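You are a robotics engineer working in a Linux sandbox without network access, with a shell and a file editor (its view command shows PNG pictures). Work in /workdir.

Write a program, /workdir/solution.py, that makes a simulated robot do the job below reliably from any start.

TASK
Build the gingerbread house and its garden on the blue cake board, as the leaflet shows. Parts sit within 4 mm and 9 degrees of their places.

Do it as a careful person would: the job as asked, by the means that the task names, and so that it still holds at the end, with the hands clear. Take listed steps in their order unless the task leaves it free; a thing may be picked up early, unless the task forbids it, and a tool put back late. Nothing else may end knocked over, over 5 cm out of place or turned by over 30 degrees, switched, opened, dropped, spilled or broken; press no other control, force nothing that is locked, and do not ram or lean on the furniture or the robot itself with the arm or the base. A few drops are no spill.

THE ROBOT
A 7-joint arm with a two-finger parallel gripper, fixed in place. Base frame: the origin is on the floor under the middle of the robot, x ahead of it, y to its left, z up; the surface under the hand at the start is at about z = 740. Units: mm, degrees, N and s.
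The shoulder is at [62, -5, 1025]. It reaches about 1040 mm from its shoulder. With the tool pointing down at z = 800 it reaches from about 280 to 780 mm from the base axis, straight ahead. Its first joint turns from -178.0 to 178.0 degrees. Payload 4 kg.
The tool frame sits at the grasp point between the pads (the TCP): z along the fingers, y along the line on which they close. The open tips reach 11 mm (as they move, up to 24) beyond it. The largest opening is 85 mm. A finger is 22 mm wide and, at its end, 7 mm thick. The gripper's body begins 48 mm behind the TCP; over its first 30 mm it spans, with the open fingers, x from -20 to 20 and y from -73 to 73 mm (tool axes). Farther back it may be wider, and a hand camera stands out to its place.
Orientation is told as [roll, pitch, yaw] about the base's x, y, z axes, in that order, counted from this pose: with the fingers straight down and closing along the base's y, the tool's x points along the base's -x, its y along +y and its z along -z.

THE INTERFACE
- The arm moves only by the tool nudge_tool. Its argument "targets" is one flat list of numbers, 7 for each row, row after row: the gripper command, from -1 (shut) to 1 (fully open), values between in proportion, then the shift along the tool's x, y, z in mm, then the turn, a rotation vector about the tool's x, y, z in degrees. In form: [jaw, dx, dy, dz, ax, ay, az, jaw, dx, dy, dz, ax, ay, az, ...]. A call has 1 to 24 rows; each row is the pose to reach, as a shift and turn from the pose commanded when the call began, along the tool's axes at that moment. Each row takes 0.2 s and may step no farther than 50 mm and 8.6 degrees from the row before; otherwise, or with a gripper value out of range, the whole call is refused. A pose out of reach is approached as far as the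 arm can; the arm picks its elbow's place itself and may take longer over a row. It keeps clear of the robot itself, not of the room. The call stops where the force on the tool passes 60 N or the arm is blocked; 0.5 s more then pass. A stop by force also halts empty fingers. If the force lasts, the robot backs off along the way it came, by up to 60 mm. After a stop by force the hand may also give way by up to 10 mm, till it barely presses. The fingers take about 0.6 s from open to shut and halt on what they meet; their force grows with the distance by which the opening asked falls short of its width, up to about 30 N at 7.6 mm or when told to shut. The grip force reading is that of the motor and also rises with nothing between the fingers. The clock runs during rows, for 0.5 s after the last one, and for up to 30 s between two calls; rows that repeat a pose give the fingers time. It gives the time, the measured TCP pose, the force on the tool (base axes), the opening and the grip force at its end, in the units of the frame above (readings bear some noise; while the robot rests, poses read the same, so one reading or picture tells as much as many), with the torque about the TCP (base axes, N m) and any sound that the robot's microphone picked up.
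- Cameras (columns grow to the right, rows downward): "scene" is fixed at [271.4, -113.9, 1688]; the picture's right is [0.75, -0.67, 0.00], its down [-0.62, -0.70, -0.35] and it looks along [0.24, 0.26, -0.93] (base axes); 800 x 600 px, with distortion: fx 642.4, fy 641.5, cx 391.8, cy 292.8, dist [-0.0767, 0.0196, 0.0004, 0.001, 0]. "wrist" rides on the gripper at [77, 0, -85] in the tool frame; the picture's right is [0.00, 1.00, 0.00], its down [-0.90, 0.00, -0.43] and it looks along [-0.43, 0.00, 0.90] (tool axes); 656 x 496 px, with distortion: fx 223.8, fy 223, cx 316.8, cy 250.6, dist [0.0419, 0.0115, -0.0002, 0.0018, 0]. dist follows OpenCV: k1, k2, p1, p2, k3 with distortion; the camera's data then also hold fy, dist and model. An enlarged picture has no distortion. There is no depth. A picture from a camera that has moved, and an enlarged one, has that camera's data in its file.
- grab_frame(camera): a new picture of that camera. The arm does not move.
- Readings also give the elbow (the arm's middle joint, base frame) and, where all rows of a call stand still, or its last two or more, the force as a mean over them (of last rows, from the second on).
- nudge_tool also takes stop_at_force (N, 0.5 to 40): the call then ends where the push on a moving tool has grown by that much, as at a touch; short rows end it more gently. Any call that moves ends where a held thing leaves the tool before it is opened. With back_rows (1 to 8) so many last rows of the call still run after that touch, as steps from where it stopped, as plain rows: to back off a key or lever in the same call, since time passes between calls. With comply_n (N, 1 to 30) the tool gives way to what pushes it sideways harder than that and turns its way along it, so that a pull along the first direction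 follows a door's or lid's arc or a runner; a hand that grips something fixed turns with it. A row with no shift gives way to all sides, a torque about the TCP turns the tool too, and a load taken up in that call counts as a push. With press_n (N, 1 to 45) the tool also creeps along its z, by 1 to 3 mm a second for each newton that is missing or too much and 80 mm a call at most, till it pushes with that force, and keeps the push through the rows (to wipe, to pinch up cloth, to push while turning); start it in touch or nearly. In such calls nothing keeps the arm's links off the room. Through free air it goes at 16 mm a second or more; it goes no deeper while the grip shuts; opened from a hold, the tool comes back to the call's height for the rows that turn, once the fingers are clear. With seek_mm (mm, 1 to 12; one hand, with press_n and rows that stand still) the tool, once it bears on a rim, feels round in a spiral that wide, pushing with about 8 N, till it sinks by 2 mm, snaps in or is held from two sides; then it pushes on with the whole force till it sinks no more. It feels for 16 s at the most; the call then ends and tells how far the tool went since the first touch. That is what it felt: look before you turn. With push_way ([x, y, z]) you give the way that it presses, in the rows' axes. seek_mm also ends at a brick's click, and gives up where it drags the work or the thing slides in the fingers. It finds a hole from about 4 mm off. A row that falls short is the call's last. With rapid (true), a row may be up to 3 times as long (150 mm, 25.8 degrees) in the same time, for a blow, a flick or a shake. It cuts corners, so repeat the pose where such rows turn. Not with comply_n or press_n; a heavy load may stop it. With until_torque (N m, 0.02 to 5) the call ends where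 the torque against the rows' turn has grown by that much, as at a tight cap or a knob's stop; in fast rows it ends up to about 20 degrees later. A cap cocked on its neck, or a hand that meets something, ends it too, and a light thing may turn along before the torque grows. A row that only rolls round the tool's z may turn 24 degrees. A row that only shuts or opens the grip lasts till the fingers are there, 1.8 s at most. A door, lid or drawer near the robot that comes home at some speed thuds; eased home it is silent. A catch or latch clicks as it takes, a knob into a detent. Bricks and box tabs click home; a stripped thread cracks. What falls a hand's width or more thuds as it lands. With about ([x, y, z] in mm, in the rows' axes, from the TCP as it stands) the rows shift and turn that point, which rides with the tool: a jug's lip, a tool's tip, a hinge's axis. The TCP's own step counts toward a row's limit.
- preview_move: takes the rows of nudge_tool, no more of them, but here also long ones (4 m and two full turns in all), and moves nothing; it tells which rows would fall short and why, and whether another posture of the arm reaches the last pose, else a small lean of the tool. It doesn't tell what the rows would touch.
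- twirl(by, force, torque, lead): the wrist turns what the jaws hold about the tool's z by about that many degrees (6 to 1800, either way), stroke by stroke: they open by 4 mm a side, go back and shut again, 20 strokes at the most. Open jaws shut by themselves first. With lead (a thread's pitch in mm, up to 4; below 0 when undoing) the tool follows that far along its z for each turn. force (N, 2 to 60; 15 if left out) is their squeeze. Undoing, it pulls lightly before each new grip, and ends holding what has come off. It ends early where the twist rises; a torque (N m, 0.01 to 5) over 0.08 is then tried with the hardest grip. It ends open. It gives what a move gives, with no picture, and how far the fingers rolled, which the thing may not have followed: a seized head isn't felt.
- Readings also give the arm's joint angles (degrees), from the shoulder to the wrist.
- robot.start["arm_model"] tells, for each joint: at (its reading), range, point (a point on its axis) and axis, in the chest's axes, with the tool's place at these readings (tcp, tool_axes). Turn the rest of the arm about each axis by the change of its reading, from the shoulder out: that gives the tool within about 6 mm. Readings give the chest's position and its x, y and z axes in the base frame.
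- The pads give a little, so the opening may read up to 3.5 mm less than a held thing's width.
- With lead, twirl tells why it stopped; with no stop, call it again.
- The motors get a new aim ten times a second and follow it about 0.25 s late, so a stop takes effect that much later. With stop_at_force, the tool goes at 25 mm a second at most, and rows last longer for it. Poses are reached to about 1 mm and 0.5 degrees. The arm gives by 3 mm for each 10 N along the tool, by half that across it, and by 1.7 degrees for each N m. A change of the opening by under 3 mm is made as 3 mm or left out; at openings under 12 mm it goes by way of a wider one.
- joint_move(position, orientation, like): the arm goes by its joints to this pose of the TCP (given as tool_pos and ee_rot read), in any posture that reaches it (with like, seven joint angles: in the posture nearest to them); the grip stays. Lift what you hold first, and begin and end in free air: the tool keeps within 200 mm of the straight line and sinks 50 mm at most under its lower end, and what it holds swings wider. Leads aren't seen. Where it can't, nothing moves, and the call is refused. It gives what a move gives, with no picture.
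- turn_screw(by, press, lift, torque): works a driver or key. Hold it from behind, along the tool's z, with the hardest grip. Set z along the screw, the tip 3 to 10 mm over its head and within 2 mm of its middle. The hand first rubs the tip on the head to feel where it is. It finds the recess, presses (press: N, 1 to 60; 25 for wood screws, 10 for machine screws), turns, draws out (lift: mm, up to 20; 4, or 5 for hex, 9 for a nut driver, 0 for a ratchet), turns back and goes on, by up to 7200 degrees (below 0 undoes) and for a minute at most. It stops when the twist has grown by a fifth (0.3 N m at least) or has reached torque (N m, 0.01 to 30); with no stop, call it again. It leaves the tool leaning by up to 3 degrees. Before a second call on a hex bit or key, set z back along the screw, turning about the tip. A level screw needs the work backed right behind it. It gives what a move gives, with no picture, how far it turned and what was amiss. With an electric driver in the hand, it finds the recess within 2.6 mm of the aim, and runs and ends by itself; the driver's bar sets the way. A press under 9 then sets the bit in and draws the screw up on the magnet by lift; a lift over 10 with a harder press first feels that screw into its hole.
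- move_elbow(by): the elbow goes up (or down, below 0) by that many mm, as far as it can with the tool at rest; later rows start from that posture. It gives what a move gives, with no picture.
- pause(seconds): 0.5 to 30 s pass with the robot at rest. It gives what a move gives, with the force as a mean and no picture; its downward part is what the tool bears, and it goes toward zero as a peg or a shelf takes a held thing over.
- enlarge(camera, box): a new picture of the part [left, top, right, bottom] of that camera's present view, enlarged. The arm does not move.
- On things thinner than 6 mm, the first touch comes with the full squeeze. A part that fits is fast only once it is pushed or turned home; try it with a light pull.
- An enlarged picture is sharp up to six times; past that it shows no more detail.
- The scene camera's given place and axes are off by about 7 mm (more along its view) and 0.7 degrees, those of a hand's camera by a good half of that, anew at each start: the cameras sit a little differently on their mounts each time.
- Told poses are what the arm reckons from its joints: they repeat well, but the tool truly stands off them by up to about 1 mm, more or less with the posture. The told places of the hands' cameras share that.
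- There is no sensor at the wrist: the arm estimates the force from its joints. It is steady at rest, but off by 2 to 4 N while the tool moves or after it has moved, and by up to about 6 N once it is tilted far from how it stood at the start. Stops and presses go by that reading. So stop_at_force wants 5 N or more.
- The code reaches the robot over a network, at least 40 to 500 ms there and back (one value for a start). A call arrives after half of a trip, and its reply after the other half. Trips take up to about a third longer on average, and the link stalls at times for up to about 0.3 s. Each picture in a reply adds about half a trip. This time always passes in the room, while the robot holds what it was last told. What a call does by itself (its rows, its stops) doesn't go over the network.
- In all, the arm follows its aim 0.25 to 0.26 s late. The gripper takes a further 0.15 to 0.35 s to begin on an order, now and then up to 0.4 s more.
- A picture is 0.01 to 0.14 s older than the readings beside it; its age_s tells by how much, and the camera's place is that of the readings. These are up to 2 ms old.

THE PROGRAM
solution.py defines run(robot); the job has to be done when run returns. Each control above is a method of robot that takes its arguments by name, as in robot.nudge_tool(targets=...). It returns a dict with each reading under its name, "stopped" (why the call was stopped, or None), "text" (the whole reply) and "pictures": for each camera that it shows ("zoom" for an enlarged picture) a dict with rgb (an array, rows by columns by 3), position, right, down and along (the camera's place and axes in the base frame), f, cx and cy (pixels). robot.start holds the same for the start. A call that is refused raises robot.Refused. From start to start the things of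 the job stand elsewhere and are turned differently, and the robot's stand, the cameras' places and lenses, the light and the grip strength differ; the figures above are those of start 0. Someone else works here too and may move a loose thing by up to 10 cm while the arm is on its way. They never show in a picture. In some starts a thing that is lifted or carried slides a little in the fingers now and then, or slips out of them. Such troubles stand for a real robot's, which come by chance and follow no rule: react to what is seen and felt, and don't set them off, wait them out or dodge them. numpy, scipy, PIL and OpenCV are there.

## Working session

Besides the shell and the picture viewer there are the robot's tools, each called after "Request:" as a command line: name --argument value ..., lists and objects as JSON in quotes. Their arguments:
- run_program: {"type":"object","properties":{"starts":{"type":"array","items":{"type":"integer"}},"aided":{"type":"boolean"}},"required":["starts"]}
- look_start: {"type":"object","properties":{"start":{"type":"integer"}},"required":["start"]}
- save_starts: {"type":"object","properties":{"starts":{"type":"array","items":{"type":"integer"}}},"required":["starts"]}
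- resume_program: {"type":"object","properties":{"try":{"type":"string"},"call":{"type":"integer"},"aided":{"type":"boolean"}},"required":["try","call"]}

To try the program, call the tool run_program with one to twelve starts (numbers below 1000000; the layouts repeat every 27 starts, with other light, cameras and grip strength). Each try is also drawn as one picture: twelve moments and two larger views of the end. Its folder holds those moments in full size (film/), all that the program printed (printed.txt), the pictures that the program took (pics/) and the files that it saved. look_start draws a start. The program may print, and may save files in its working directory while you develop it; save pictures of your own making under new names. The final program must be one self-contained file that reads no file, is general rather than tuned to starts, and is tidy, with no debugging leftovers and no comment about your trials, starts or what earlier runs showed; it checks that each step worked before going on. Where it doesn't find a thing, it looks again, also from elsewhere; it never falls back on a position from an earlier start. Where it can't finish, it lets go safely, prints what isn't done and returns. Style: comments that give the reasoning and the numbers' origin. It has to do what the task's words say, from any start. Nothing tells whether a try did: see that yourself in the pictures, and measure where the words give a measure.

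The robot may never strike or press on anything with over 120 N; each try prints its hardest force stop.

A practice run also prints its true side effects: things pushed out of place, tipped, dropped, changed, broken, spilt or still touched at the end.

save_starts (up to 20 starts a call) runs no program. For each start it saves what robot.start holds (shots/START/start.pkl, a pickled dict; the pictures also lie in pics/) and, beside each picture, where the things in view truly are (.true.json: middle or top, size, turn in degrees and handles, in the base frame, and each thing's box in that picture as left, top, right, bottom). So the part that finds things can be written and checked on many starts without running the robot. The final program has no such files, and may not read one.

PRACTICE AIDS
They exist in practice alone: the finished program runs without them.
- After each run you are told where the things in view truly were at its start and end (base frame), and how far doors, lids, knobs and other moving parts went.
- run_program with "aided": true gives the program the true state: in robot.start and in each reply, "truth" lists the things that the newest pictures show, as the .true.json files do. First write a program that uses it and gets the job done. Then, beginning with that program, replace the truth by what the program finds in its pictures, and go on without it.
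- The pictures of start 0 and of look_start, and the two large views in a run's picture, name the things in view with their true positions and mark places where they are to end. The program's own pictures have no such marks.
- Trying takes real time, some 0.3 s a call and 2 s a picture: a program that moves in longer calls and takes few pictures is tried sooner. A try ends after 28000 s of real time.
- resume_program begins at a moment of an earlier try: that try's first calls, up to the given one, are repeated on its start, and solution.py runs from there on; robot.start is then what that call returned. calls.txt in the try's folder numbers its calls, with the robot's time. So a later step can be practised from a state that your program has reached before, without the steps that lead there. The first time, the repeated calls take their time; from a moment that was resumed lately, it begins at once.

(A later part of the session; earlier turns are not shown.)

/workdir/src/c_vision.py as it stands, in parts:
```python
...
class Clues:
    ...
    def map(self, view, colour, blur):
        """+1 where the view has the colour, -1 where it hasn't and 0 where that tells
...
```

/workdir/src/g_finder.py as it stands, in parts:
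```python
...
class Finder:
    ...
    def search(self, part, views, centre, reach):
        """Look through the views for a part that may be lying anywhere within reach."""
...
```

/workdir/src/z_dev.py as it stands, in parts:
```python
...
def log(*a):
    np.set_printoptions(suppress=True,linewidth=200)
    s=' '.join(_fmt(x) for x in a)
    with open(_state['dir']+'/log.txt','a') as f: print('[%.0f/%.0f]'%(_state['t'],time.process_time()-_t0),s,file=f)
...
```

```bash
cd /workdir; cat > solution.py <<'E'
def run(robot):
    s = robot.start
    print(s['text'][:900])
    print([t for t in s.get('truth') or [] if 'chimney' in t['name'] or 'lolli' in t['name']])
    r = robot.pause(seconds=0.5)
    print(r['opening'], r['grasp_force'], r.get('heard'))
    r = robot.enlarge(camera='wrist', box=[200, 150, 460, 346])
    print([t for t in r.get('truth') or [] if 'chimney' in t['name'] or 'lolli' in t['name']])
E
for d in runs/086* runs/087*; do echo "== $d"; cat $d/printed.txt; done; cat runs/082_start1053/printed.txt
```

```text
== runs/086_start100
start opening 33.6
0.9 22.1/0.5; 22.1/2.0; 22.1/1.9; 22.1/1.6; 22.1/2.0; 22.1/2.0; 22.1/1.9; 22.1/2.2
0.95 22.1/2.1; 22.1/1.9; 22.1/2.0; 22.1/2.0; 22.1/2.0; 22.1/2.0; 22.1/1.5; 22.1/1.9
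1.0 22.1/1.7; 22.1/1.7; 22.1/1.6; 22.1/1.1; 22.1/2.0; 22.1/2.2; 22.1/1.8; 22.1/2.1
1.1 22.1/1.8; 22.1/1.9; 22.1/1.8; 22.1/2.4; 22.1/1.9; 22.1/2.1; 22.1/1.6; 22.1/1.3; 22.1/1.6; 22.1/1.6
1.9 22.1/5.7; 22.1/5.7; 22.1/6.4; 22.1/5.7; 22.1/6.2; 22.1/5.3
1.2 22.1/2.5; 22.1/4.1(1.9s); 22.1/8.0; 22.1/2.4; 22.1/4.0(2.0s); 22.1/4.0(2.1s); 22.1/3.9(1.9s); 22.1/3.4(1.9s)
1.3 22.1/4.1(2.1s); 22.1/4.1(2.0s); 22.1/3.6(1.8s); 22.1/3.8(1.9s); 22.1/3.7(1.9s); 22.1/4.4(2.4s); 22.1/3.9(1.9s); 22.1/4.5(1.9s)
1.5 22.1/5.6; 22.1/6.0; 22.1/5.9; 22.1/5.9; 22.1/6.1; 22.1/5.8; 22.1/5.9; 22.1/5.6
== runs/087_start58
start opening 33.6
0.9 21.9/1.0; 21.9/2.6; 21.9/2.4; 21.9/1.9; 21.9/2.0; 21.9/2.2; 21.9/2.5; 21.9/2.0
0.95 21.9/2.1; 21.9/1.9; 21.9/2.2; 21.9/1.8; 21.9/2.3; 21.9/2.2; 21.9/2.1; 21.9/1.8
1.0 21.9/1.7; 21.9/2.1; 21.9/1.9; 21.9/2.0; 21.9/2.2; 21.9/2.6; 21.9/1.9; 21.9/2.5
1.1 21.9/2.6; 21.9/2.2; 21.9/1.8; 21.9/2.1; 21.9/1.9; 21.9/2.2; 21.9/2.1; 21.9/1.7; 21.9/2.2; 21.9/1.7
1.9 21.9/4.3; 21.9/4.5; 21.9/4.6; 21.9/4.4; 21.9/4.2; 21.9/4.6
1.2 21.9/2.6; 21.9/2.4; 21.9/1.9; 21.9/2.3; 21.9/2.0; 21.9/1.7; 21.9/1.4; 21.9/1.6
1.3 21.9/2.2; 21.9/2.3; 21.9/2.3; 21.9/2.4; 21.9/1.8; 21.9/2.0; 21.9/2.8; 21.9/1.6
1.5 21.9/4.8(2.0s); 21.9/9.0; 21.9/2.8; 21.9/4.9(2.1s); 21.9/8.5; 21.9/2.3; 21.9/4.4(1.9s); 21.9/8.3
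0.9 17.6/2.0(1.1s) same 1.4 again 18.0/2.4(1.3s); 17.6/2.0(1.2s) same 2.4 again 17.6/3.1(1.3s); 17.6/2.0(1.3s) same 2.1 again 17.6/2.3(1.2s); 17.6/2.2(1.3s) same 2.0 again 17.6/2.9(1.7s); 17.6/2.6(1.3s) same 2.0 again 17.6/2.0(1.3s); 17.6/2.3(1.4s) same 1.8 again 17.6/2.0(1.3s); 17.6/2.1(1.3s) same 2.2 again 17.6/1.6(1.3s); 17.6/1.8(1.3s) same 2.6 again 17.6/2.3(1.2s); 17.6/1.7(1.2s) same 2.5 again 17.6/2.1(1.1s); 17.6/2.2(1.3s) same 2.3 again 17.6/2.7(1.2s); 17.6/2.1(1.3s) same 2.5 again 17.6/1.9(1.7s); 17.6/2.2(1.3s) same 2.6 again 17.6/2.1(1.2s); 17.6/2.1(1.3s) same 2.3 again 17.6/2.3(1.3s); 17.6/2.4(1.5s) same 2.6 again 17.6/2.4(1.2s)
0.7 17.6/2.5(1.3s) same 2.0 again 17.6/2.3(1.2s); 17.6/2.8(1.2s) same 2.3 again 17.6/2.2(1.3s); 17.6/3.1(1.3s) same 2.6 again 17.6/2.0(1.2s); 17.6/2.1(1.7s) same 2.1 again 17.6/2.4(1.3s); 17.6/2.1(1.3s) same 2.4 again 17.6/2.7(1.2s); 17.6/2.2(1.1s) same 2.0 again 17.6/1.8(1.3s)
1.9 17.6/3.9(1.2s) same 4.2 again 17.6/3.9(1.1s); 17.6/6.2(1.5s) same 5.6 again 17.6/6.0(1.4s); 17.6/5.3(1.5s) same 6.0 again 17.6/5.5(1.5s); 17.6/6.0(1.2s) same 6.1 again 17.6/6.2(1.2s); 17.6/5.7(1.2s) same 5.8 again 17.6/5.5(1.5s); 17.6/6.0(1.4s) same 5.3 again 18.0/6.2(1.2s); 18.0/6.1(1.1s) same 6.2 again 18.0/5.9(1.3s); 17.6/5.7(1.2s) same 5.5 again 17.6/6.1(1.2s); 17.6/6.1(1.5s) same 5.5 again 17.6/6.2(1.2s); 17.6/5.8(1.4s) same 6.1 again 17.6/6.4(1.1s); 17.6/6.3(1.5s) same 5.9 again 18.0/5.9(1.4s); 17.6/6.2(1.2s) same 6.3 again 17.6/5.9(1.5s); 17.6/6.2(1.5s) same 5.8 again 17.6/6.4(1.5s); 18.0/4.4(1.2s) same 4.8 again 18.0/4.2(1.3s); 18.0/4.4(1.2s) same 4.5 again 18.0/4.1(1.2s); 18.0/5.3(1.3s) same 4.7 again 18.0/4.8(1.3s)
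1.1 18.0/2.1(1.1s) same 2.5 again 18.0/8.4(1.0s); 18.0/2.8(1.2s) same 3.4 again 18.0/2.7(1.3s); 17.6/9.2(1.2s) same 3.2 again 18.0/2.3(1.2s); 16.4/0.0(2.5s) crash
```

Request:
resume_program --try "runs/091_start2018" --call 137 --aided true

```text
start 2018: the program ran to its end; ended at 335 s after 2 calls; force stops 0; side effects: chimney broken; picture: runs/093_start2018/film.png
truly, at the start (base frame, mm): blue cake board middle [588.0, 310.0, 754.0], turned -93.0 degrees; gingerbread window gable middle [580.0, 548.0, 803.0], turned -87.0 degrees; gingerbread door gable middle [624.0, 551.0, 803.0], turned -87.0 degrees; gingerbread side piece middle [355.0, 536.0, 781.0], turned -87.0 degrees; gingerbread side piece middle [400.0, 539.0, 781.0], turned -87.0 degrees; gingerbread roof piece middle [478.0, 82.0, 762.0], turned 0.0 degrees; gingerbread roof piece middle [570.0, 82.0, 762.0], turned 0.0 degrees; gingerbread chimney middle [705.0, 79.0, 756.0], turned -11.0 degrees; forked tree half middle [490.0, 543.0, 783.0], turned -87.0 degrees; pointed tree half middle [535.0, 546.0, 793.0], turned -87.0 degrees; gingerbread figure middle [445.0, 541.0, 783.0], turned -87.0 degrees; red lollipop middle [376.0, 143.0, 757.0], turned -68.0 degrees; yellow lollipop middle [649.0, 127.0, 784.0], turned -90.0 degrees; gingerbread fence middle [373.0, 82.0, 766.0], turned -90.0 degrees; gingerbread fence middle [415.0, 82.0, 766.0], turned -90.0 degrees; folded t-shirt middle [563.0, -103.0, 771.0], turned -89.0 degrees
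truly, at the end (base frame, mm): blue cake board middle [588.0, 310.0, 754.0], turned -93.0 degrees; gingerbread window gable middle [679.0, 305.0, 807.0], turned -93.0 degrees; gingerbread door gable middle [601.0, 310.0, 807.0], turned -93.0 degrees; gingerbread side piece middle [638.0, 264.0, 785.0], turned 178.0 degrees; gingerbread roof piece middle [642.0, 345.0, 847.0], turned 87.0 degrees; gingerbread roof piece middle [639.0, 270.0, 847.0], turned 87.0 degrees; gingerbread chimney middle [-7832.0, -7803.0, -60000.0], turned -8.0 degrees; forked tree half middle [490.0, 543.0, 783.0], turned -87.0 degrees; pointed tree half middle [535.0, 546.0, 793.0], turned -87.0 degrees; gingerbread figure middle [445.0, 541.0, 783.0], turned -87.0 degrees; red lollipop middle [376.0, 143.0, 757.0], turned -68.0 degrees; yellow lollipop middle [649.0, 127.0, 784.0], turned -90.0 degrees; gingerbread fence middle [373.0, 82.0, 766.0], turned -90.0 degrees; gingerbread fence middle [415.0, 82.0, 766.0], turned -90.0 degrees; flat holder middle [513.0, 82.0, 752.0], turned -90.0 degrees; folded t-shirt middle [563.0, -103.0, 771.0], turned -89.0 degrees
t: 333.9
tool_pos: [702.8, 77.6, 769.6]
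ee_rot: [0.6, 21.1, 169.0]
force: [-0.6, -2.2, -1.8]
mean force: [-0.56, -2.07, -1.86]
moment: [0.24, -0.01, 0.4]
opening: 22.0
grasp_force: 11.9
joint angles: [24.7, 53.0, 24.7, 86.2, -25.2, 25.7, -2.7]
elbow: [368.9, 136.0, 1276.0]
joints allow a turn about the tool's z of: [200.0, -240.0]
chest position: [0.0, -0.2, 1024.9]
chest axes: [[1.0, 0.0, 0.0], [0.0, 1.0, 0.0], [0.0, 0.0, 1.0]]
[{'name': 'gingerbread chimney', 'centre': [705.0, 78.0, 756.0], 'size': [32.0, 22.0, 36.0], 'yaw': -1.0, 'tilt': 90, 'foot_top_z': [740.0, 772.0]}, {'name': 'red lollipop', 'centre': [376.0, 143.0, 757.0], 'size': [22.0, 22.0, 67.0], 'yaw': -68.0, 'tilt': 78, 'foot_top_z': [737.0, 776.0]}, {'name': 'yellow lollipop', 'centre': [649.0, 127.0, 784.0], 'size': [22.0, 22.0, 67.0], 'yaw': -90.0, 'tilt': 3, 'foot_top_z': [749.0, 818.0]}]
21.3 0.0 crash
[{'name': 'gingerbread chimney', 'centre': [-7832.0, -7803.0, -60000.0], 'size': [32.0, 22.0, 36.0], 'yaw': -8.0, 'tilt': 90, 'foot_top_z': [-60016.0, -59984.0]}, {'name': 'red lollipop', 'centre': [376.0, 143.0, 757.0], 'size': [22.0, 22.0, 67.0], 'yaw': -68.0, 'tilt': 78, 'foot_top_z': [737.0, 776.0]}, {'name': 'yellow lollipop', 'centre': [649.0, 127.0, 784.0], 'size': [22.0, 22.0, 67.0], 'yaw': -90.0, 'tilt': 3, 'foot_top_z': [749.0, 818.0]}]
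```

```bash
cd /workdir; cat > solution.py <<'E'
import numpy as np
W=22
def run(robot):
    t=[robot.start['t']]; rng=np.random.default_rng(1); at=np.zeros(6)
    def jaw(o,d=np.zeros(6),n=1):
        r=robot.nudge_tool(targets=[2 * o / 85 - 1, *map(float,d)]*n); r['dt']=r['t']-t[0]; t[0]=r['t']; return r
    def f(a): return '%.1f/%.1f'%(a['opening'],a['grasp_force'])+('(%.1fs)'%a['dt'] if a['dt']>1.8 else '')
    for first,second,n in ((0.5,0.8,8),(0.65,0.85,8),(0.75,0.9,8),(0.9,0.95,14),(1.0,1.0,8)):
        out=[]
        for k in range(n):
            s=[]
            for short in (first,second):
                a=jaw(W-short); s.append(f(a))
                if a['grasp_force']>6: s.append('then '+f(jaw(W-short)))
                b=jaw(33)
                if a.get('heard') or b.get('heard') or 'then' in s[-1] and s[-1].endswith('/0.0'): print(first,second,'; '.join(out),s,'CRASH'); return
            out.append(' '.join(s))
            to=np.r_[0,rng.uniform(-1.5,1.5),0,rng.uniform(-.7,.7),0,rng.uniform(-2,2)]
            jaw(33,to-at,2); at=to
        print(first,second,'; '.join(out))
E
```

```text
(no output)
```

Request:
resume_program --try "runs/091_start2018" --call 136

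```text
start 2018: the program ran to its end; ended at 605 s after 230 calls; force stops 0; side effects: none; picture: runs/094_start2018/film.png
truly, at the start (base frame, mm): blue cake board middle [588.0, 310.0, 754.0], turned -93.0 degrees; gingerbread window gable middle [580.0, 548.0, 803.0], turned -87.0 degrees; gingerbread door gable middle [624.0, 551.0, 803.0], turned -87.0 degrees; gingerbread side piece middle [355.0, 536.0, 781.0], turned -87.0 degrees; gingerbread side piece middle [400.0, 539.0, 781.0], turned -87.0 degrees; gingerbread roof piece middle [478.0, 82.0, 762.0], turned 0.0 degrees; gingerbread roof piece middle [570.0, 82.0, 762.0], turned 0.0 degrees; gingerbread chimney middle [705.0, 79.0, 756.0], turned -11.0 degrees; forked tree half middle [490.0, 543.0, 783.0], turned -87.0 degrees; pointed tree half middle [535.0, 546.0, 793.0], turned -87.0 degrees; gingerbread figure middle [445.0, 541.0, 783.0], turned -87.0 degrees; red lollipop middle [376.0, 143.0, 757.0], turned -68.0 degrees; yellow lollipop middle [649.0, 127.0, 784.0], turned -90.0 degrees; gingerbread fence middle [373.0, 82.0, 766.0], turned -90.0 degrees; gingerbread fence middle [415.0, 82.0, 766.0], turned -90.0 degrees; folded t-shirt middle [563.0, -103.0, 771.0], turned -89.0 degrees
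truly, at the end (base frame, mm): blue cake board middle [588.0, 310.0, 754.0], turned -93.0 degrees; gingerbread window gable middle [679.0, 305.0, 807.0], turned -93.0 degrees; gingerbread door gable middle [601.0, 310.0, 807.0], turned -93.0 degrees; gingerbread side piece middle [638.0, 264.0, 785.0], turned 178.0 degrees; gingerbread roof piece middle [642.0, 345.0, 847.0], turned 87.0 degrees; gingerbread roof piece middle [639.0, 270.0, 847.0], turned 87.0 degrees; gingerbread chimney middle [699.0, 79.0, 756.0], turned -12.0 degrees; forked tree half middle [490.0, 543.0, 783.0], turned -87.0 degrees; pointed tree half middle [535.0, 546.0, 793.0], turned -87.0 degrees; gingerbread figure middle [445.0, 541.0, 783.0], turned -87.0 degrees; red lollipop middle [376.0, 143.0, 757.0], turned -68.0 degrees; yellow lollipop middle [649.0, 127.0, 784.0], turned -90.0 degrees; gingerbread fence middle [373.0, 82.0, 766.0], turned -90.0 degrees; flat holder middle [513.0, 82.0, 752.0], turned -90.0 degrees; folded t-shirt middle [563.0, -103.0, 771.0], turned -89.0 degrees; folded t-shirt middle [561.0, -100.0, 750.0], turned -91.0 degrees
0.5 0.8 22.0/1.2 22.0/3.0; 22.0/0.7 22.0/3.0; 22.0/0.4 22.0/3.0; 22.0/0.2 22.0/3.2; 22.0/0.4 22.0/2.5; 22.0/0.4 22.0/2.4; 22.0/0.3 22.0/2.8; 22.0/0.3 22.0/3.2
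0.65 0.85 22.0/0.2 22.0/2.6; 22.0/0.4 22.0/2.5; 22.0/0.5 22.0/2.7; 22.0/0.5 22.0/2.6; 22.0/0.4 22.0/2.2; 22.0/0.1 22.0/2.5; 22.0/0.7 22.0/2.7; 22.0/0.0 22.0/3.0
0.75 0.9 22.0/2.7 22.0/2.6; 22.0/0.3 22.0/2.6; 22.0/3.4 22.0/3.1; 22.0/3.0 22.0/2.9; 22.0/2.7 22.0/3.0; 22.0/2.7 22.0/2.9; 22.0/3.0 22.0/3.2; 22.0/0.1 22.0/2.7
0.9 0.95 22.0/3.4 22.0/3.6; 22.0/3.1 22.0/3.7; 22.0/3.3 22.0/3.0; 22.0/3.5 22.0/3.1; 22.0/3.4 22.0/3.7; 22.0/3.2 22.0/3.1; 22.0/3.0 22.0/3.6; 22.0/3.0 22.0/2.9; 22.0/2.6 22.0/3.1; 22.0/2.8 22.0/2.7; 22.0/2.9 22.0/3.0; 22.0/3.8 22.0/3.0; 22.0/3.1 22.0/3.4; 22.0/3.2 22.0/4.0
1.0 1.0 22.0/3.1 22.0/3.0; 22.0/3.4 22.0/3.2; 22.0/3.4 22.0/2.8; 22.0/3.5 22.0/3.2; 22.0/3.6 22.0/3.4; 22.0/3.3 22.0/3.1; 22.0/3.2 22.0/3.0; 22.0/3.0 22.0/3.4
```

```bash
cd /workdir; cat > solution.py <<'E'
import numpy as np
W=22
def run(robot):
    t=[robot.start['t']]; rng=np.random.default_rng(2); at=np.zeros(6); print(robot.start['opening'])
    def jaw(o,d=np.zeros(6),n=1):
        r=robot.nudge_tool(targets=[2 * o / 85 - 1, *map(float,d)]*n); r['dt']=r['t']-t[0]; t[0]=r['t']; return r
    def f(a): return '%.1f/%.1f'%(a['opening'],a['grasp_force'])+('(%.1fs)'%a['dt'] if a['dt']>1.8 else '')
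    for first,second,n in ((0.9,0.9,1),(0.5,0.8,10),(0.75,0.85,10),(0.9,0.9,16)):
        out=[]
        for k in range(n):
            s=[]
            for short in (first,second):
                a=jaw(W-short); s.append(f(a))
                if a['grasp_force']>6: s.append('then '+f(jaw(W-short)))
                b=jaw(33)
                if a.get('heard') or b.get('heard') or 'then' in s[-1] and s[-1].endswith('/0.0'): print(first,second,'; '.join(out),s,'CRASH'); return
            to=np.r_[0,rng.uniform(-2,2),0,rng.uniform(-1,1),0,rng.uniform(-3,3)]
            jaw(33,[0,0,-35,0,0,0],2); jaw(17); jaw(29); o=jaw(33,to-at,2)['opening']; at=to; jaw(33,[0,0,35,0,0,0],3)
            out.append(' '.join(s)+' [%.1f]'%o)
        print(first,second,'; '.join(out))
E
```

```text
(no output)
```

Request:
resume_program --try "runs/091_start2018" --call 136

```text
start 2018: the program ran to its end; ended at 738 s after 333 calls; force stops 0; side effects: none; picture: runs/095_start2018/film.png
truly, at the start (base frame, mm): blue cake board middle [588.0, 310.0, 754.0], turned -93.0 degrees; gingerbread window gable middle [580.0, 548.0, 803.0], turned -87.0 degrees; gingerbread door gable middle [624.0, 551.0, 803.0], turned -87.0 degrees; gingerbread side piece middle [355.0, 536.0, 781.0], turned -87.0 degrees; gingerbread side piece middle [400.0, 539.0, 781.0], turned -87.0 degrees; gingerbread roof piece middle [478.0, 82.0, 762.0], turned 0.0 degrees; gingerbread roof piece middle [570.0, 82.0, 762.0], turned 0.0 degrees; gingerbread chimney middle [705.0, 79.0, 756.0], turned -11.0 degrees; forked tree half middle [490.0, 543.0, 783.0], turned -87.0 degrees; pointed tree half middle [535.0, 546.0, 793.0], turned -87.0 degrees; gingerbread figure middle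 [445.0, 541.0, 783.0], turned -87.0 degrees; red lollipop middle [376.0, 143.0, 757.0], turned -68.0 degrees; yellow lollipop middle [649.0, 127.0, 784.0], turned -90.0 degrees; gingerbread fence middle [373.0, 82.0, 766.0], turned -90.0 degrees; gingerbread fence middle [415.0, 82.0, 766.0], turned -90.0 degrees; folded t-shirt middle [563.0, -103.0, 771.0], turned -89.0 degrees
truly, at the end (base frame, mm): blue cake board middle [588.0, 310.0, 754.0], turned -93.0 degrees; gingerbread window gable middle [679.0, 305.0, 807.0], turned -93.0 degrees; gingerbread door gable middle [601.0, 310.0, 807.0], turned -93.0 degrees; gingerbread roof piece middle [642.0, 345.0, 847.0], turned 87.0 degrees; gingerbread roof piece middle [639.0, 270.0, 847.0], turned 87.0 degrees; gingerbread chimney middle [696.0, 77.0, 756.0], turned -9.0 degrees; forked tree half middle [490.0, 543.0, 783.0], turned -87.0 degrees; pointed tree half middle [535.0, 546.0, 793.0], turned -87.0 degrees; gingerbread figure middle [445.0, 541.0, 783.0], turned -87.0 degrees; red lollipop middle [376.0, 143.0, 757.0], turned -68.0 degrees; yellow lollipop middle [649.0, 127.0, 784.0], turned -90.0 degrees; gingerbread fence middle [373.0, 82.0, 766.0], turned -90.0 degrees; gingerbread fence middle [415.0, 82.0, 766.0], turned -90.0 degrees; flat holder middle [513.0, 82.0, 752.0], turned -90.0 degrees; folded t-shirt middle [563.0, -103.0, 771.0], turned -89.0 degrees; folded t-shirt middle [561.0, -100.0, 750.0], turned -91.0 degrees
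33.2
0.9 0.9 22.0/1.2 22.0/3.0 [32.9]
0.5 0.8 22.0/0.5 22.0/2.6 [32.9]; 22.0/0.5 22.0/2.7 [32.9]; 22.0/0.2 22.0/2.0 [32.9]; 22.0/0.8 22.0/2.9 [32.9]; 22.0/0.3 22.0/3.0 [32.9]; 22.0/0.4 22.0/2.8 [32.9]; 22.0/0.3 22.0/2.9 [32.9]; 22.0/0.5 22.0/2.4 [32.9]; 22.0/0.2 22.0/2.1 [32.9]; 22.0/0.6 22.0/3.1 [32.9]
0.75 0.85 22.0/2.7 22.0/2.2 [32.9]; 22.0/2.8 22.0/3.3 [32.9]; 22.0/0.1 22.0/2.5 [32.9]; 22.0/2.9 22.0/3.3 [32.9]; 22.0/0.3 22.0/2.7 [32.9]; 22.0/2.9 22.0/3.2 [32.9]; 22.0/2.2 22.0/3.1 [32.9]; 22.0/3.3 22.0/3.4 [32.9]; 22.0/2.8 22.0/3.4 [32.9]; 22.0/0.6 22.0/2.9 [32.9]
0.9 0.9 22.0/3.3 22.0/2.9 [32.9]; 22.0/2.9 22.0/3.1 [32.9]; 22.0/3.0 22.0/2.8 [32.9]; 22.0/2.6 22.0/2.7 [32.9]; 22.0/3.3 22.0/2.2 [32.9]; 22.0/3.1 22.0/2.4 [32.9]; 22.0/3.3 22.0/3.1 [32.9]; 22.0/2.8 22.0/3.2 [32.9]; 22.0/3.4 22.0/3.0 [32.9]; 22.0/3.5 22.0/2.9 [32.9]; 22.0/2.8 22.0/3.2 [32.9]; 22.0/2.6 22.0/3.0 [32.9]; 22.0/2.8 22.0/3.0 [32.9]; 22.0/3.1 22.0/3.6 [32.9]; 22.0/2.7 22.0/3.3 [32.9]; 22.0/3.6 22.0/2.7 [32.9]
```

```bash
cd /workdir; cat > dev/first.py <<'E'
import glob,json,re,collections,numpy as np
rows=[]
for d in sorted(glob.glob('runs/0[3-9]*')):
    try: L=open(d+'/log.txt').read().split('\n'); T=[json.loads(l) for l in open(d+'/tape.txt')][1:]
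    except Exception as e: continue
    T=[r for n,r in T if isinstance(r,dict) and 'opening' in r and n!='enlarge']
    arms=[];k=0;n=0;hist=[]
    for l in L:
        s=l[l.find(']')+2:]
        if s.startswith('   arm'):
            m=re.search(r' o([\d.]+) g([\d.]+)',s); hist.append((float(m[1]),float(m[2]),float(l[1:l.find('/')])))
        elif s.startswith('take'): n=0
        elif s.startswith('pinch'):
            a=s.split(); w,sh,o,g=map(float,a[1:5]); n+=1
            rows.append((d[5:],w,sh,n,hist[-2][0]-round(w+11),o,g))
by=collections.defaultdict(list)
for d,w,sh,n,off,o,g in rows:
    if w in (7,17.7,22,32) and sh<1.2 and abs(off)<2: by[(w,sh,n==1)].append((off,g,d))
for k in sorted(by):
    v=by[k]
    if len(v)<3: continue
    off=np.array([x[0] for x in v]); g=np.array([x[1] for x in v])
    print(k,len(v),'weak(<1.5) %.2f'%(g<1.5).mean(),'max',g.max(),'corr %.2f'%np.corrcoef(off,g)[0,1],'off weak %.2f strong %.2f'%(off[g<1.5].mean() if (g<1.5).any() else 0,off[g>=1.5].mean() if (g>=1.5).any() else 0),'>6:',[(x[1],x[2]) for x in v if x[1]>6.5])
E
python dev/first.py 2>/dev/null; grep -n "Contact((" bak/src_070/e_parts.py bak/src_047/e_parts.py 2>/dev/null; ls bak
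```

```text
(7.0, 0.75, True) 628 weak(<1.5) 0.13 max 17.2 corr -0.49 off weak 0.19 strong -0.22 >6: [(17.2, '037_start100')]
(7.0, 0.85, False) 94 weak(<1.5) 0.19 max 3.9 corr -0.42 off weak 0.24 strong 0.01 >6: []
(7.0, 0.95, False) 25 weak(<1.5) 0.20 max 4.0 corr -0.39 off weak 0.20 strong 0.00 >6: []
(7.0, 1.05, False) 5 weak(<1.5) 1.00 max 1.4 corr -0.79 off weak -0.10 strong 0.00 >6: []
(7.0, 1.15, False) 5 weak(<1.5) 1.00 max 0.5 corr -0.17 off weak 0.14 strong 0.00 >6: []
(17.7, 0.9, True) 180 weak(<1.5) 0.28 max 4.5 corr 0.01 off weak 0.08 strong 0.00 >6: []
(17.7, 0.95, False) 4 weak(<1.5) 0.25 max 2.9 corr -0.19 off weak 0.00 strong -0.10 >6: []
(17.7, 1.1, False) 89 weak(<1.5) 0.02 max 10.3 corr -0.22 off weak 0.20 strong 0.14 >6: [(7.3, '037_start100'), (10.3, '069_start1008')]
(22.0, 0.9, True) 56 weak(<1.5) 0.29 max 4.4 corr -0.68 off weak 0.45 strong 0.20 >6: []
(22.0, 1.1, False) 26 weak(<1.5) 0.00 max 3.7 corr 0.22 off weak 0.00 strong -0.22 >6: []
(32.0, 0.9, True) 12 weak(<1.5) 0.17 max 3.7 corr -0.72 off weak 0.25 strong 0.06 >6: []
(32.0, 1.1, False) 5 weak(<1.5) 0.20 max 3.4 corr -0.94 off weak 0.30 strong -0.18 >6: []
bak/src_070/e_parts.py:10:FACES = Contact((0.75, 0.85, 0.95), (0.3, 0.4, 0.3))
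bak/src_070/e_parts.py:14:BALL = Contact((2.0, 2.5, 3.0, 3.5), (3, 4, 3))      # boiled sugar takes a firmer grip
bak/src_070/e_parts.py:15:ROD = Contact((0.75, 1.25, 2.0), (1, 3, 1))
bak/src_047/e_parts.py:10:FACES = Contact((0.75, 0.85, 0.95), (0.3, 0.4, 0.3))
bak/src_047/e_parts.py:14:BALL = Contact((2.0, 2.5, 3.0, 3.5), (3, 4, 3))      # boiled sugar takes a firmer grip
bak/src_047/e_parts.py:15:ROD = Contact((0.75, 1.25, 2.0), (1, 3, 1))
solution_final_047.py
solution_final_070.py
solution_final_088.py
src_015
src_021
src_022
src_023
src_024
src_025
src_026
src_033
src_035
src_037
src_039
src_040
src_041
src_045
src_047
src_070
src_088
```

```bash
cd /workdir; python - <<'E'
import cv2,numpy as np
ims=[cv2.imread(f'runs/091_start2020/pics/{n}_zoom.png') for n in ('206','208','211')]
print([i.shape for i in ims])
out=[]
for im in ims:
    h,w=im.shape[:2]; c=im[int(h*.15):int(h*.8),int(w*.35):int(w*.7)]
    c=(255*(c/255)**.7).astype(np.uint8); out.append(cv2.resize(c,(500,700),interpolation=cv2.INTER_CUBIC))
cv2.imwrite('/tmp/a.jpg',np.hstack(out))
E
grep -n -B8 -A8 "pinch 7.00 0.75 .* 17.20" runs/037_start100/log.txt | cut -c1-170; cat runs/037_start100/printed.txt | head
```

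```text
[(502, 656, 3), (502, 656, 3), (502, 656, 3)]
349-[428/61] study yellow lollipop q0.89/0.81 s0.56 n144 at [517.5 294.4 811.6] ypr [37.3  4.9 -3.3] true-est [ 0.7  0.6 -0.2] tilt 6/6 yaw -46.0/37
350-[428/61] left 1.25 5.88 TRUE [ 2.7 -1.8  0.5] tilt 6
351-[428/61] plan figure 0.00 board w 7.00 tilts 0.17 0.00
352-[432/61]    arm [484.5, 497.3, 861.8] [-0.3, -0.2, -90.1] o18.5 g0.1 F[-0.4, -0.5, -0.6] q[50, 57, 0, 48, 0, 75, 41]   [-0.18 -0.13 -0.25  0.13 -0.18  0.01]
353-[432/62] confirm figure q0.95/0.77 s0.49 n50 at [484.2 498.1 749.5] ypr [90.   0.   0.2]
354-[432/62] take true-est [-0.1  0.3 -0.4] tilt 0/0 yaw -90.0/90
355-[436/62]    arm [484.1, 498.1, 816.0] [-0.3, -0.2, -90.1] o18.5 g0.0 F[0.6, 1.2, 0.1] q[50, 60, 2, 52, -2, 69, 41]   [-0.   -0.29  0.52  0.15 -0.19  0.13]
356-[437/62]    arm [484.3, 498.1, 816.2] [-0.3, -0.2, -90.1] o6.7 g17.2 F[0.7, 1.2, 0.0] q[50, 59, 2, 52, -2, 69, 41]   [-0.   -0.04  0.21  0.14 -0.18  0.12]
357:[437/62] pinch 7.00 0.75 6.70 17.20
358-[440/62]    arm [481.0, 343.4, 848.4] [-0.1, -0.1, -83.0] o6.7 g16.6 F[0.0, 1.1, -0.3] q[39, 42, 0, 82, 0, 56, 58]   [-0.12  0.45  0.33 -0.05  0.09  0.07]
359-[440/62] hold q0.86/0.00 s0.50 n45 [ 0.16 -0.03 -0.26 -0.21  0.2  -0.16] true-est [0.4 0.5 0.1] tilt 0/0 yaw -83.0/97
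360-[440/62] board q0.69/0.36 s0.42 n425 at [460.7 258.3 753.9] ypr [97.1  0.   0. ]
361-[443/62]    arm [480.2, 343.0, 835.9] [-0.1, -0.1, -83.0] o6.7 g17.1 F[0.9, 1.0, -0.1] q[39, 43, 0, 83, 0, 54, 58]   [-0.29 -0.27 -0.11 -0.11  0.1  -0.04]
362-[443/62] hold q0.95/0.90 s0.49 n41 [ 0.23  0.05 -0.25 -0.26  0.18 -0.15] true-est [ 0.7 -0.1 -0.2] tilt 0/0 yaw -83.0/97
363-[443/62] board q0.70/0.24 s0.41 n414 at [460.7 258.5 753.9] ypr [97.2 -0.   0. ]
364-[443/62] off by 0.33 0.19
365-[447/62]    arm [480.5, 343.6, 820.8] [-0.1, -0.2, -82.8] o6.7 g16.9 F[2.3, -0.2, 0.0] q[39, 45, -1, 83, 1, 52, 57]   [ 0.17  0.3   0.3  -0.16 -0.02 -0.12]
All parts are in their places.
```

View /tmp/a.jpg

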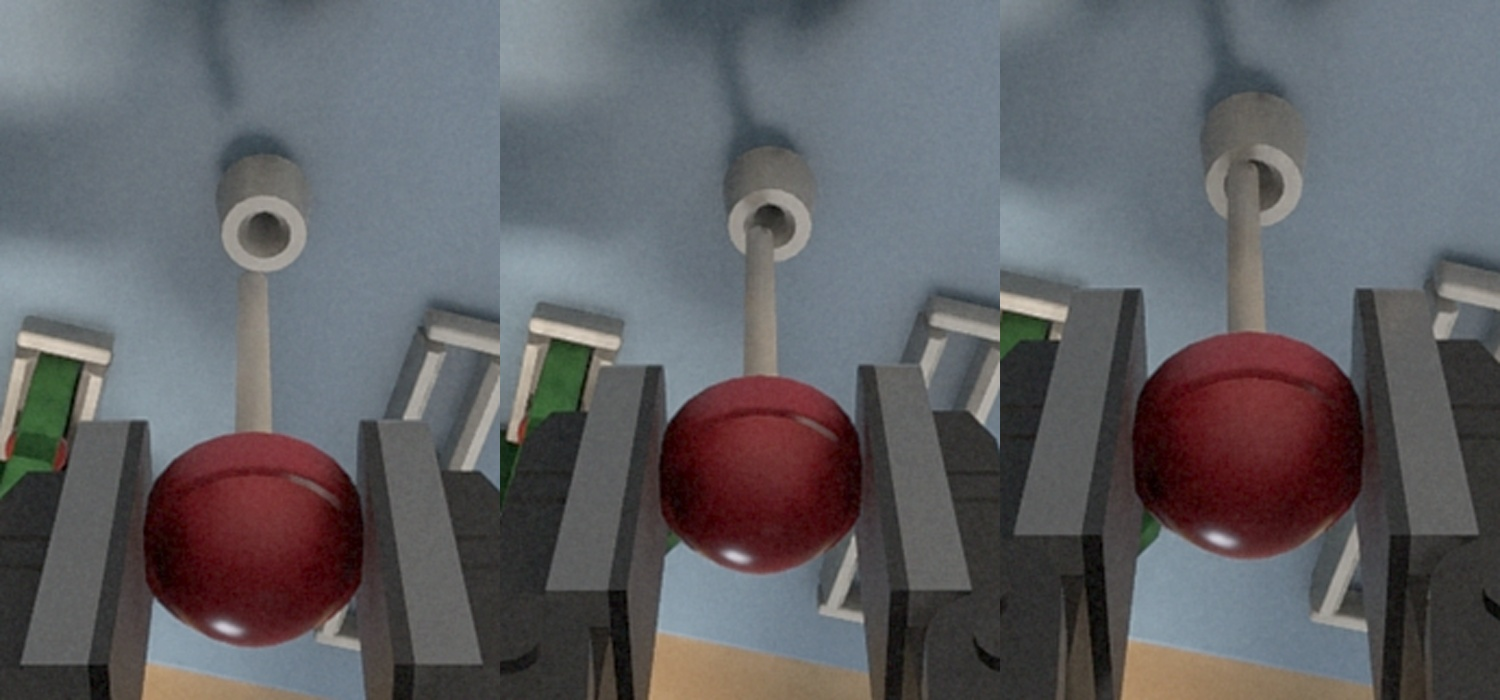

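```bash
cd /workdir; sed -n 285,304p runs/092_start2018/log.txt | grep arm | cut -c1-110; cat > dev/first2.py <<'E'
import glob,json,re,collections,numpy as np
rows=[]
for d in sorted(glob.glob('runs/0[3-9]*')):
    try: L=open(d+'/log.txt').read().split('\n')
    except Exception as e: continue
    n=0;hist=[];prev=85;name=''
    for l in L:
        s=l[l.find(']')+2:]
        if s.startswith('   arm'):
            m=re.search(r' o([\d.]+) g([\d.]+)',s); hist.append(float(m[1]))
        elif s.startswith('take'): n=0; before=hist[-3] if len(hist)>2 else 85; k=len(hist)
        elif s.startswith('pinch'):
            a=s.split(); w,sh,o,g=map(float,a[1:5]); n+=1
            if n==1: rows.append((d[5:],w,sh,prev,hist[-2]-round(w+11),g))
            prev=round(w+11)
by=collections.defaultdict(list)
for d,w,sh,prev,off,g in rows:
    if w in (7,17.7,22,32) and sh<1.2 and abs(off)<2: by[(w,sh,'same' if prev==round(w+11) else 'from wider' if prev>w+11 else 'from narrower')].append((off,g,d))
for k in sorted(by):
    v=by[k]; off=np.array([x[0] for x in v]); g=np.array([x[1] for x in v])
    print(k,len(v),'weak %.2f'%(g<1.5).mean(),'off %.2f sd %.2f'%(off.mean(),off.std()),'g mean %.1f'%g.mean())
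E
python dev/first2.py
```

```text
[374/76]    arm [637.5, 256.9, 864.2] [-33.8, 17.8, -158.1] o17.5 g2.9 F[-0.5, 0.5, 1.2] q[-1, 51, -14, 77, -3
[375/76]    arm [637.6, 256.9, 864.2] [-33.8, 17.9, -158.1] o29.0 g0.1 F[-0.5, 0.6, 1.4] q[-1, 51, -14, 77, -3
[377/76]    arm [636.8, 229.0, 900.1] [-33.8, 17.9, -158.1] o29.7 g0.1 F[-0.5, 0.8, -0.6] q[-4, 48, -14, 76, -
[380/76]    arm [552.3, 260.0, 888.5] [0.0, 20.2, -119.9] o29.7 g0.0 F[0.3, -0.9, 0.5] q[14, 33, -10, 97, -12,
[386/78]    arm [654.3, 19.8, 851.6] [0.0, -20.0, -79.9] o29.7 g0.0 F[-0.4, -1.0, 0.1] q[13, 49, 2, 71, 21, 62
[388/78]    arm [689.4, 44.3, 860.6] [0.1, -19.8, -119.8] o29.7 g0.1 F[0.5, -1.0, -0.8] q[13, 66, 8, 33, 8, 94
[399/84]    arm [686.6, 82.0, 811.8] [0.7, 21.8, 169.4] o33.6 g0.0 F[1.1, -1.0, 0.5] q[22, 46, 18, 89, -10, 26
[402/84]    arm [702.5, 78.3, 769.5] [0.7, 21.8, 169.4] o33.6 g0.2 F[-0.3, 0.0, 1.3] q[20, 52, 17, 87, -11, 23
[403/84]    arm [702.4, 78.2, 769.6] [0.1, 21.9, 169.2] o22.0 g1.0 F[-0.8, -2.0, 0.4] q[20, 52, 16, 87, -11, 2
(7.0, 0.75, 'from wider') 196 weak 0.37 off 0.03 sd 0.29 g mean 2.3
(7.0, 0.75, 'same') 432 weak 0.03 off -0.25 sd 0.20 g mean 3.4
(17.7, 0.9, 'from narrower') 77 weak 0.12 off -0.24 sd 0.13 g mean 2.1
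(17.7, 0.9, 'from wider') 9 weak 0.11 off 0.18 sd 0.36 g mean 2.9
(17.7, 0.9, 'same') 94 weak 0.44 off 0.22 sd 0.24 g mean 1.9
(22.0, 0.9, 'from narrower') 52 weak 0.31 off 0.30 sd 0.18 g mean 1.8
(22.0, 0.9, 'from wider') 1 weak 0.00 off 0.30 sd 0.00 g mean 2.7
(22.0, 0.9, 'same') 3 weak 0.00 off -0.20 sd 0.08 g mean 3.4
(32.0, 0.9, 'from narrower') 8 weak 0.25 off 0.23 sd 0.07 g mean 1.5
(32.0, 0.9, 'same') 4 weak 0.00 off -0.18 sd 0.04 g mean 2.8
```

```bash
cd /workdir; cat > solution.py <<'E'
import numpy as np
W=22
def run(robot):
    t=[robot.start['t']]; print(robot.start['opening'])
    def jaw(o,rows=((0,0,0),),**k):
        r=robot.nudge_tool(targets=[float(x) for d in rows for x in (2 * o / 85 - 1, *d,0,0,0)],**k); r['dt']=r['t']-t[0]; t[0]=r['t']; return r
    def f(a): return '%.1f/%.1f'%(a['opening'],a['grasp_force'])+('(%.1fs)'%a['dt'] if a['dt']>1.8 else '')
    def line(z,n): return [(0,0,z*(i+1)/n) for i in range(n)]+[(0,0,z)]
    def carry():
        jaw(W-.85,line(-20,3)); jaw(W-.85,line(20,4),stop_at_force=8); a=jaw(33)['opening']; b=jaw(33,line(-45,4))['opening']
        return '%.1f>%.1f'%(a,b)
    print('exact',f(jaw(W+.5)),f(jaw(33)),f(jaw(W-.85)))
    for way in 'BCABCA':
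        out=[]
        for k in range(5):
            s=[carry()]
            if way=='B': jaw(25); s.append('%.1f'%jaw(33)['opening'])
            jaw(33,line(45,5),stop_at_force=8)
            if way=='C': jaw(W+.5); s.append('%.1f'%jaw(33)['opening'])
            a=jaw(W-.85); s.append(f(a))
            if a['grasp_force']<1.7: jaw(33); a=jaw(W-.85); s.append('again '+f(a))
            out.append(' '.join(s))
            if a['grasp_force']<.5: print(way,out,'LOST'); return
        print(way,'; '.join(out))
E
```

```text
(no output)
```

Request:
resume_program --try "runs/091_start2018" --call 136

```text
start 2018: the program ran to its end; ended at 678 s after 223 calls; force stops 0; side effects: chimney is still touched; picture: runs/096_start2018/film.png
truly, at the start (base frame, mm): blue cake board middle [588.0, 310.0, 754.0], turned -93.0 degrees; gingerbread window gable middle [580.0, 548.0, 803.0], turned -87.0 degrees; gingerbread door gable middle [624.0, 551.0, 803.0], turned -87.0 degrees; gingerbread side piece middle [355.0, 536.0, 781.0], turned -87.0 degrees; gingerbread side piece middle [400.0, 539.0, 781.0], turned -87.0 degrees; gingerbread roof piece middle [478.0, 82.0, 762.0], turned 0.0 degrees; gingerbread roof piece middle [570.0, 82.0, 762.0], turned 0.0 degrees; gingerbread chimney middle [705.0, 79.0, 756.0], turned -11.0 degrees; forked tree half middle [490.0, 543.0, 783.0], turned -87.0 degrees; pointed tree half middle [535.0, 546.0, 793.0], turned -87.0 degrees; gingerbread figure middle [445.0, 541.0, 783.0], turned -87.0 degrees; red lollipop middle [376.0, 143.0, 757.0], turned -68.0 degrees; yellow lollipop middle [649.0, 127.0, 784.0], turned -90.0 degrees; gingerbread fence middle [373.0, 82.0, 766.0], turned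 -90.0 degrees; gingerbread fence middle [415.0, 82.0, 766.0], turned -90.0 degrees; folded t-shirt middle [563.0, -103.0, 771.0], turned -89.0 degrees
truly, at the end (base frame, mm): blue cake board middle [588.0, 310.0, 754.0], turned -93.0 degrees; gingerbread window gable middle [679.0, 305.0, 807.0], turned -93.0 degrees; gingerbread door gable middle [601.0, 310.0, 807.0], turned -93.0 degrees; gingerbread side piece middle [638.0, 264.0, 785.0], turned 178.0 degrees; gingerbread roof piece middle [642.0, 345.0, 847.0], turned 87.0 degrees; gingerbread roof piece middle [639.0, 270.0, 847.0], turned 87.0 degrees; gingerbread chimney middle [706.0, 78.0, 756.0], turned 91.0 degrees; forked tree half middle [490.0, 543.0, 783.0], turned -87.0 degrees; pointed tree half middle [535.0, 546.0, 793.0], turned -87.0 degrees; gingerbread figure middle [445.0, 541.0, 783.0], turned -87.0 degrees; red lollipop middle [376.0, 143.0, 757.0], turned -68.0 degrees; yellow lollipop middle [649.0, 127.0, 784.0], turned -90.0 degrees; gingerbread fence middle [373.0, 82.0, 766.0], turned -90.0 degrees; flat holder middle [513.0, 82.0, 752.0], turned -90.0 degrees; folded t-shirt middle [563.0, -103.0, 771.0], turned -89.0 degrees; folded t-shirt middle [561.0, -100.0, 750.0], turned -91.0 degrees
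33.2
exact 22.4/0.0 33.2/0.0 22.0/1.5
B 32.9>32.9 32.9 22.0/2.8; 32.9>32.9 32.9 22.0/3.4; 32.9>32.9 32.9 22.0/3.0; 32.9>32.9 32.9 22.0/2.9; 32.9>32.9 32.9 22.0/2.7
C 32.9>32.9 32.9 22.0/3.6; 32.9>32.9 32.9 22.0/2.6; 32.9>32.9 32.9 22.0/3.1; 32.9>32.9 32.9 22.0/3.3; 32.9>32.9 32.9 22.0/3.2
A 32.9>32.9 22.0/3.6; 32.9>32.9 22.0/3.1; 32.9>32.9 22.0/3.1; 32.9>32.9 22.0/2.9; 32.9>32.9 22.0/3.0
B 32.9>32.9 32.9 22.0/2.7; 32.9>32.9 32.9 22.0/3.1; 32.9>32.9 32.9 22.0/3.0; 32.9>32.9 32.9 22.0/2.8; 32.9>32.9 32.9 22.0/3.2
C 32.9>32.9 32.9 22.0/2.9; 32.9>32.9 32.9 22.0/3.4; 32.9>32.9 32.9 22.0/2.6; 32.9>32.9 32.9 22.0/3.4; 32.9>32.9 32.9 22.0/2.9
A 32.9>32.9 22.0/2.4; 32.9>32.9 22.0/3.2; 32.9>32.9 22.0/3.0; 32.9>32.9 22.0/3.1; 32.9>32.9 22.0/2.9
```

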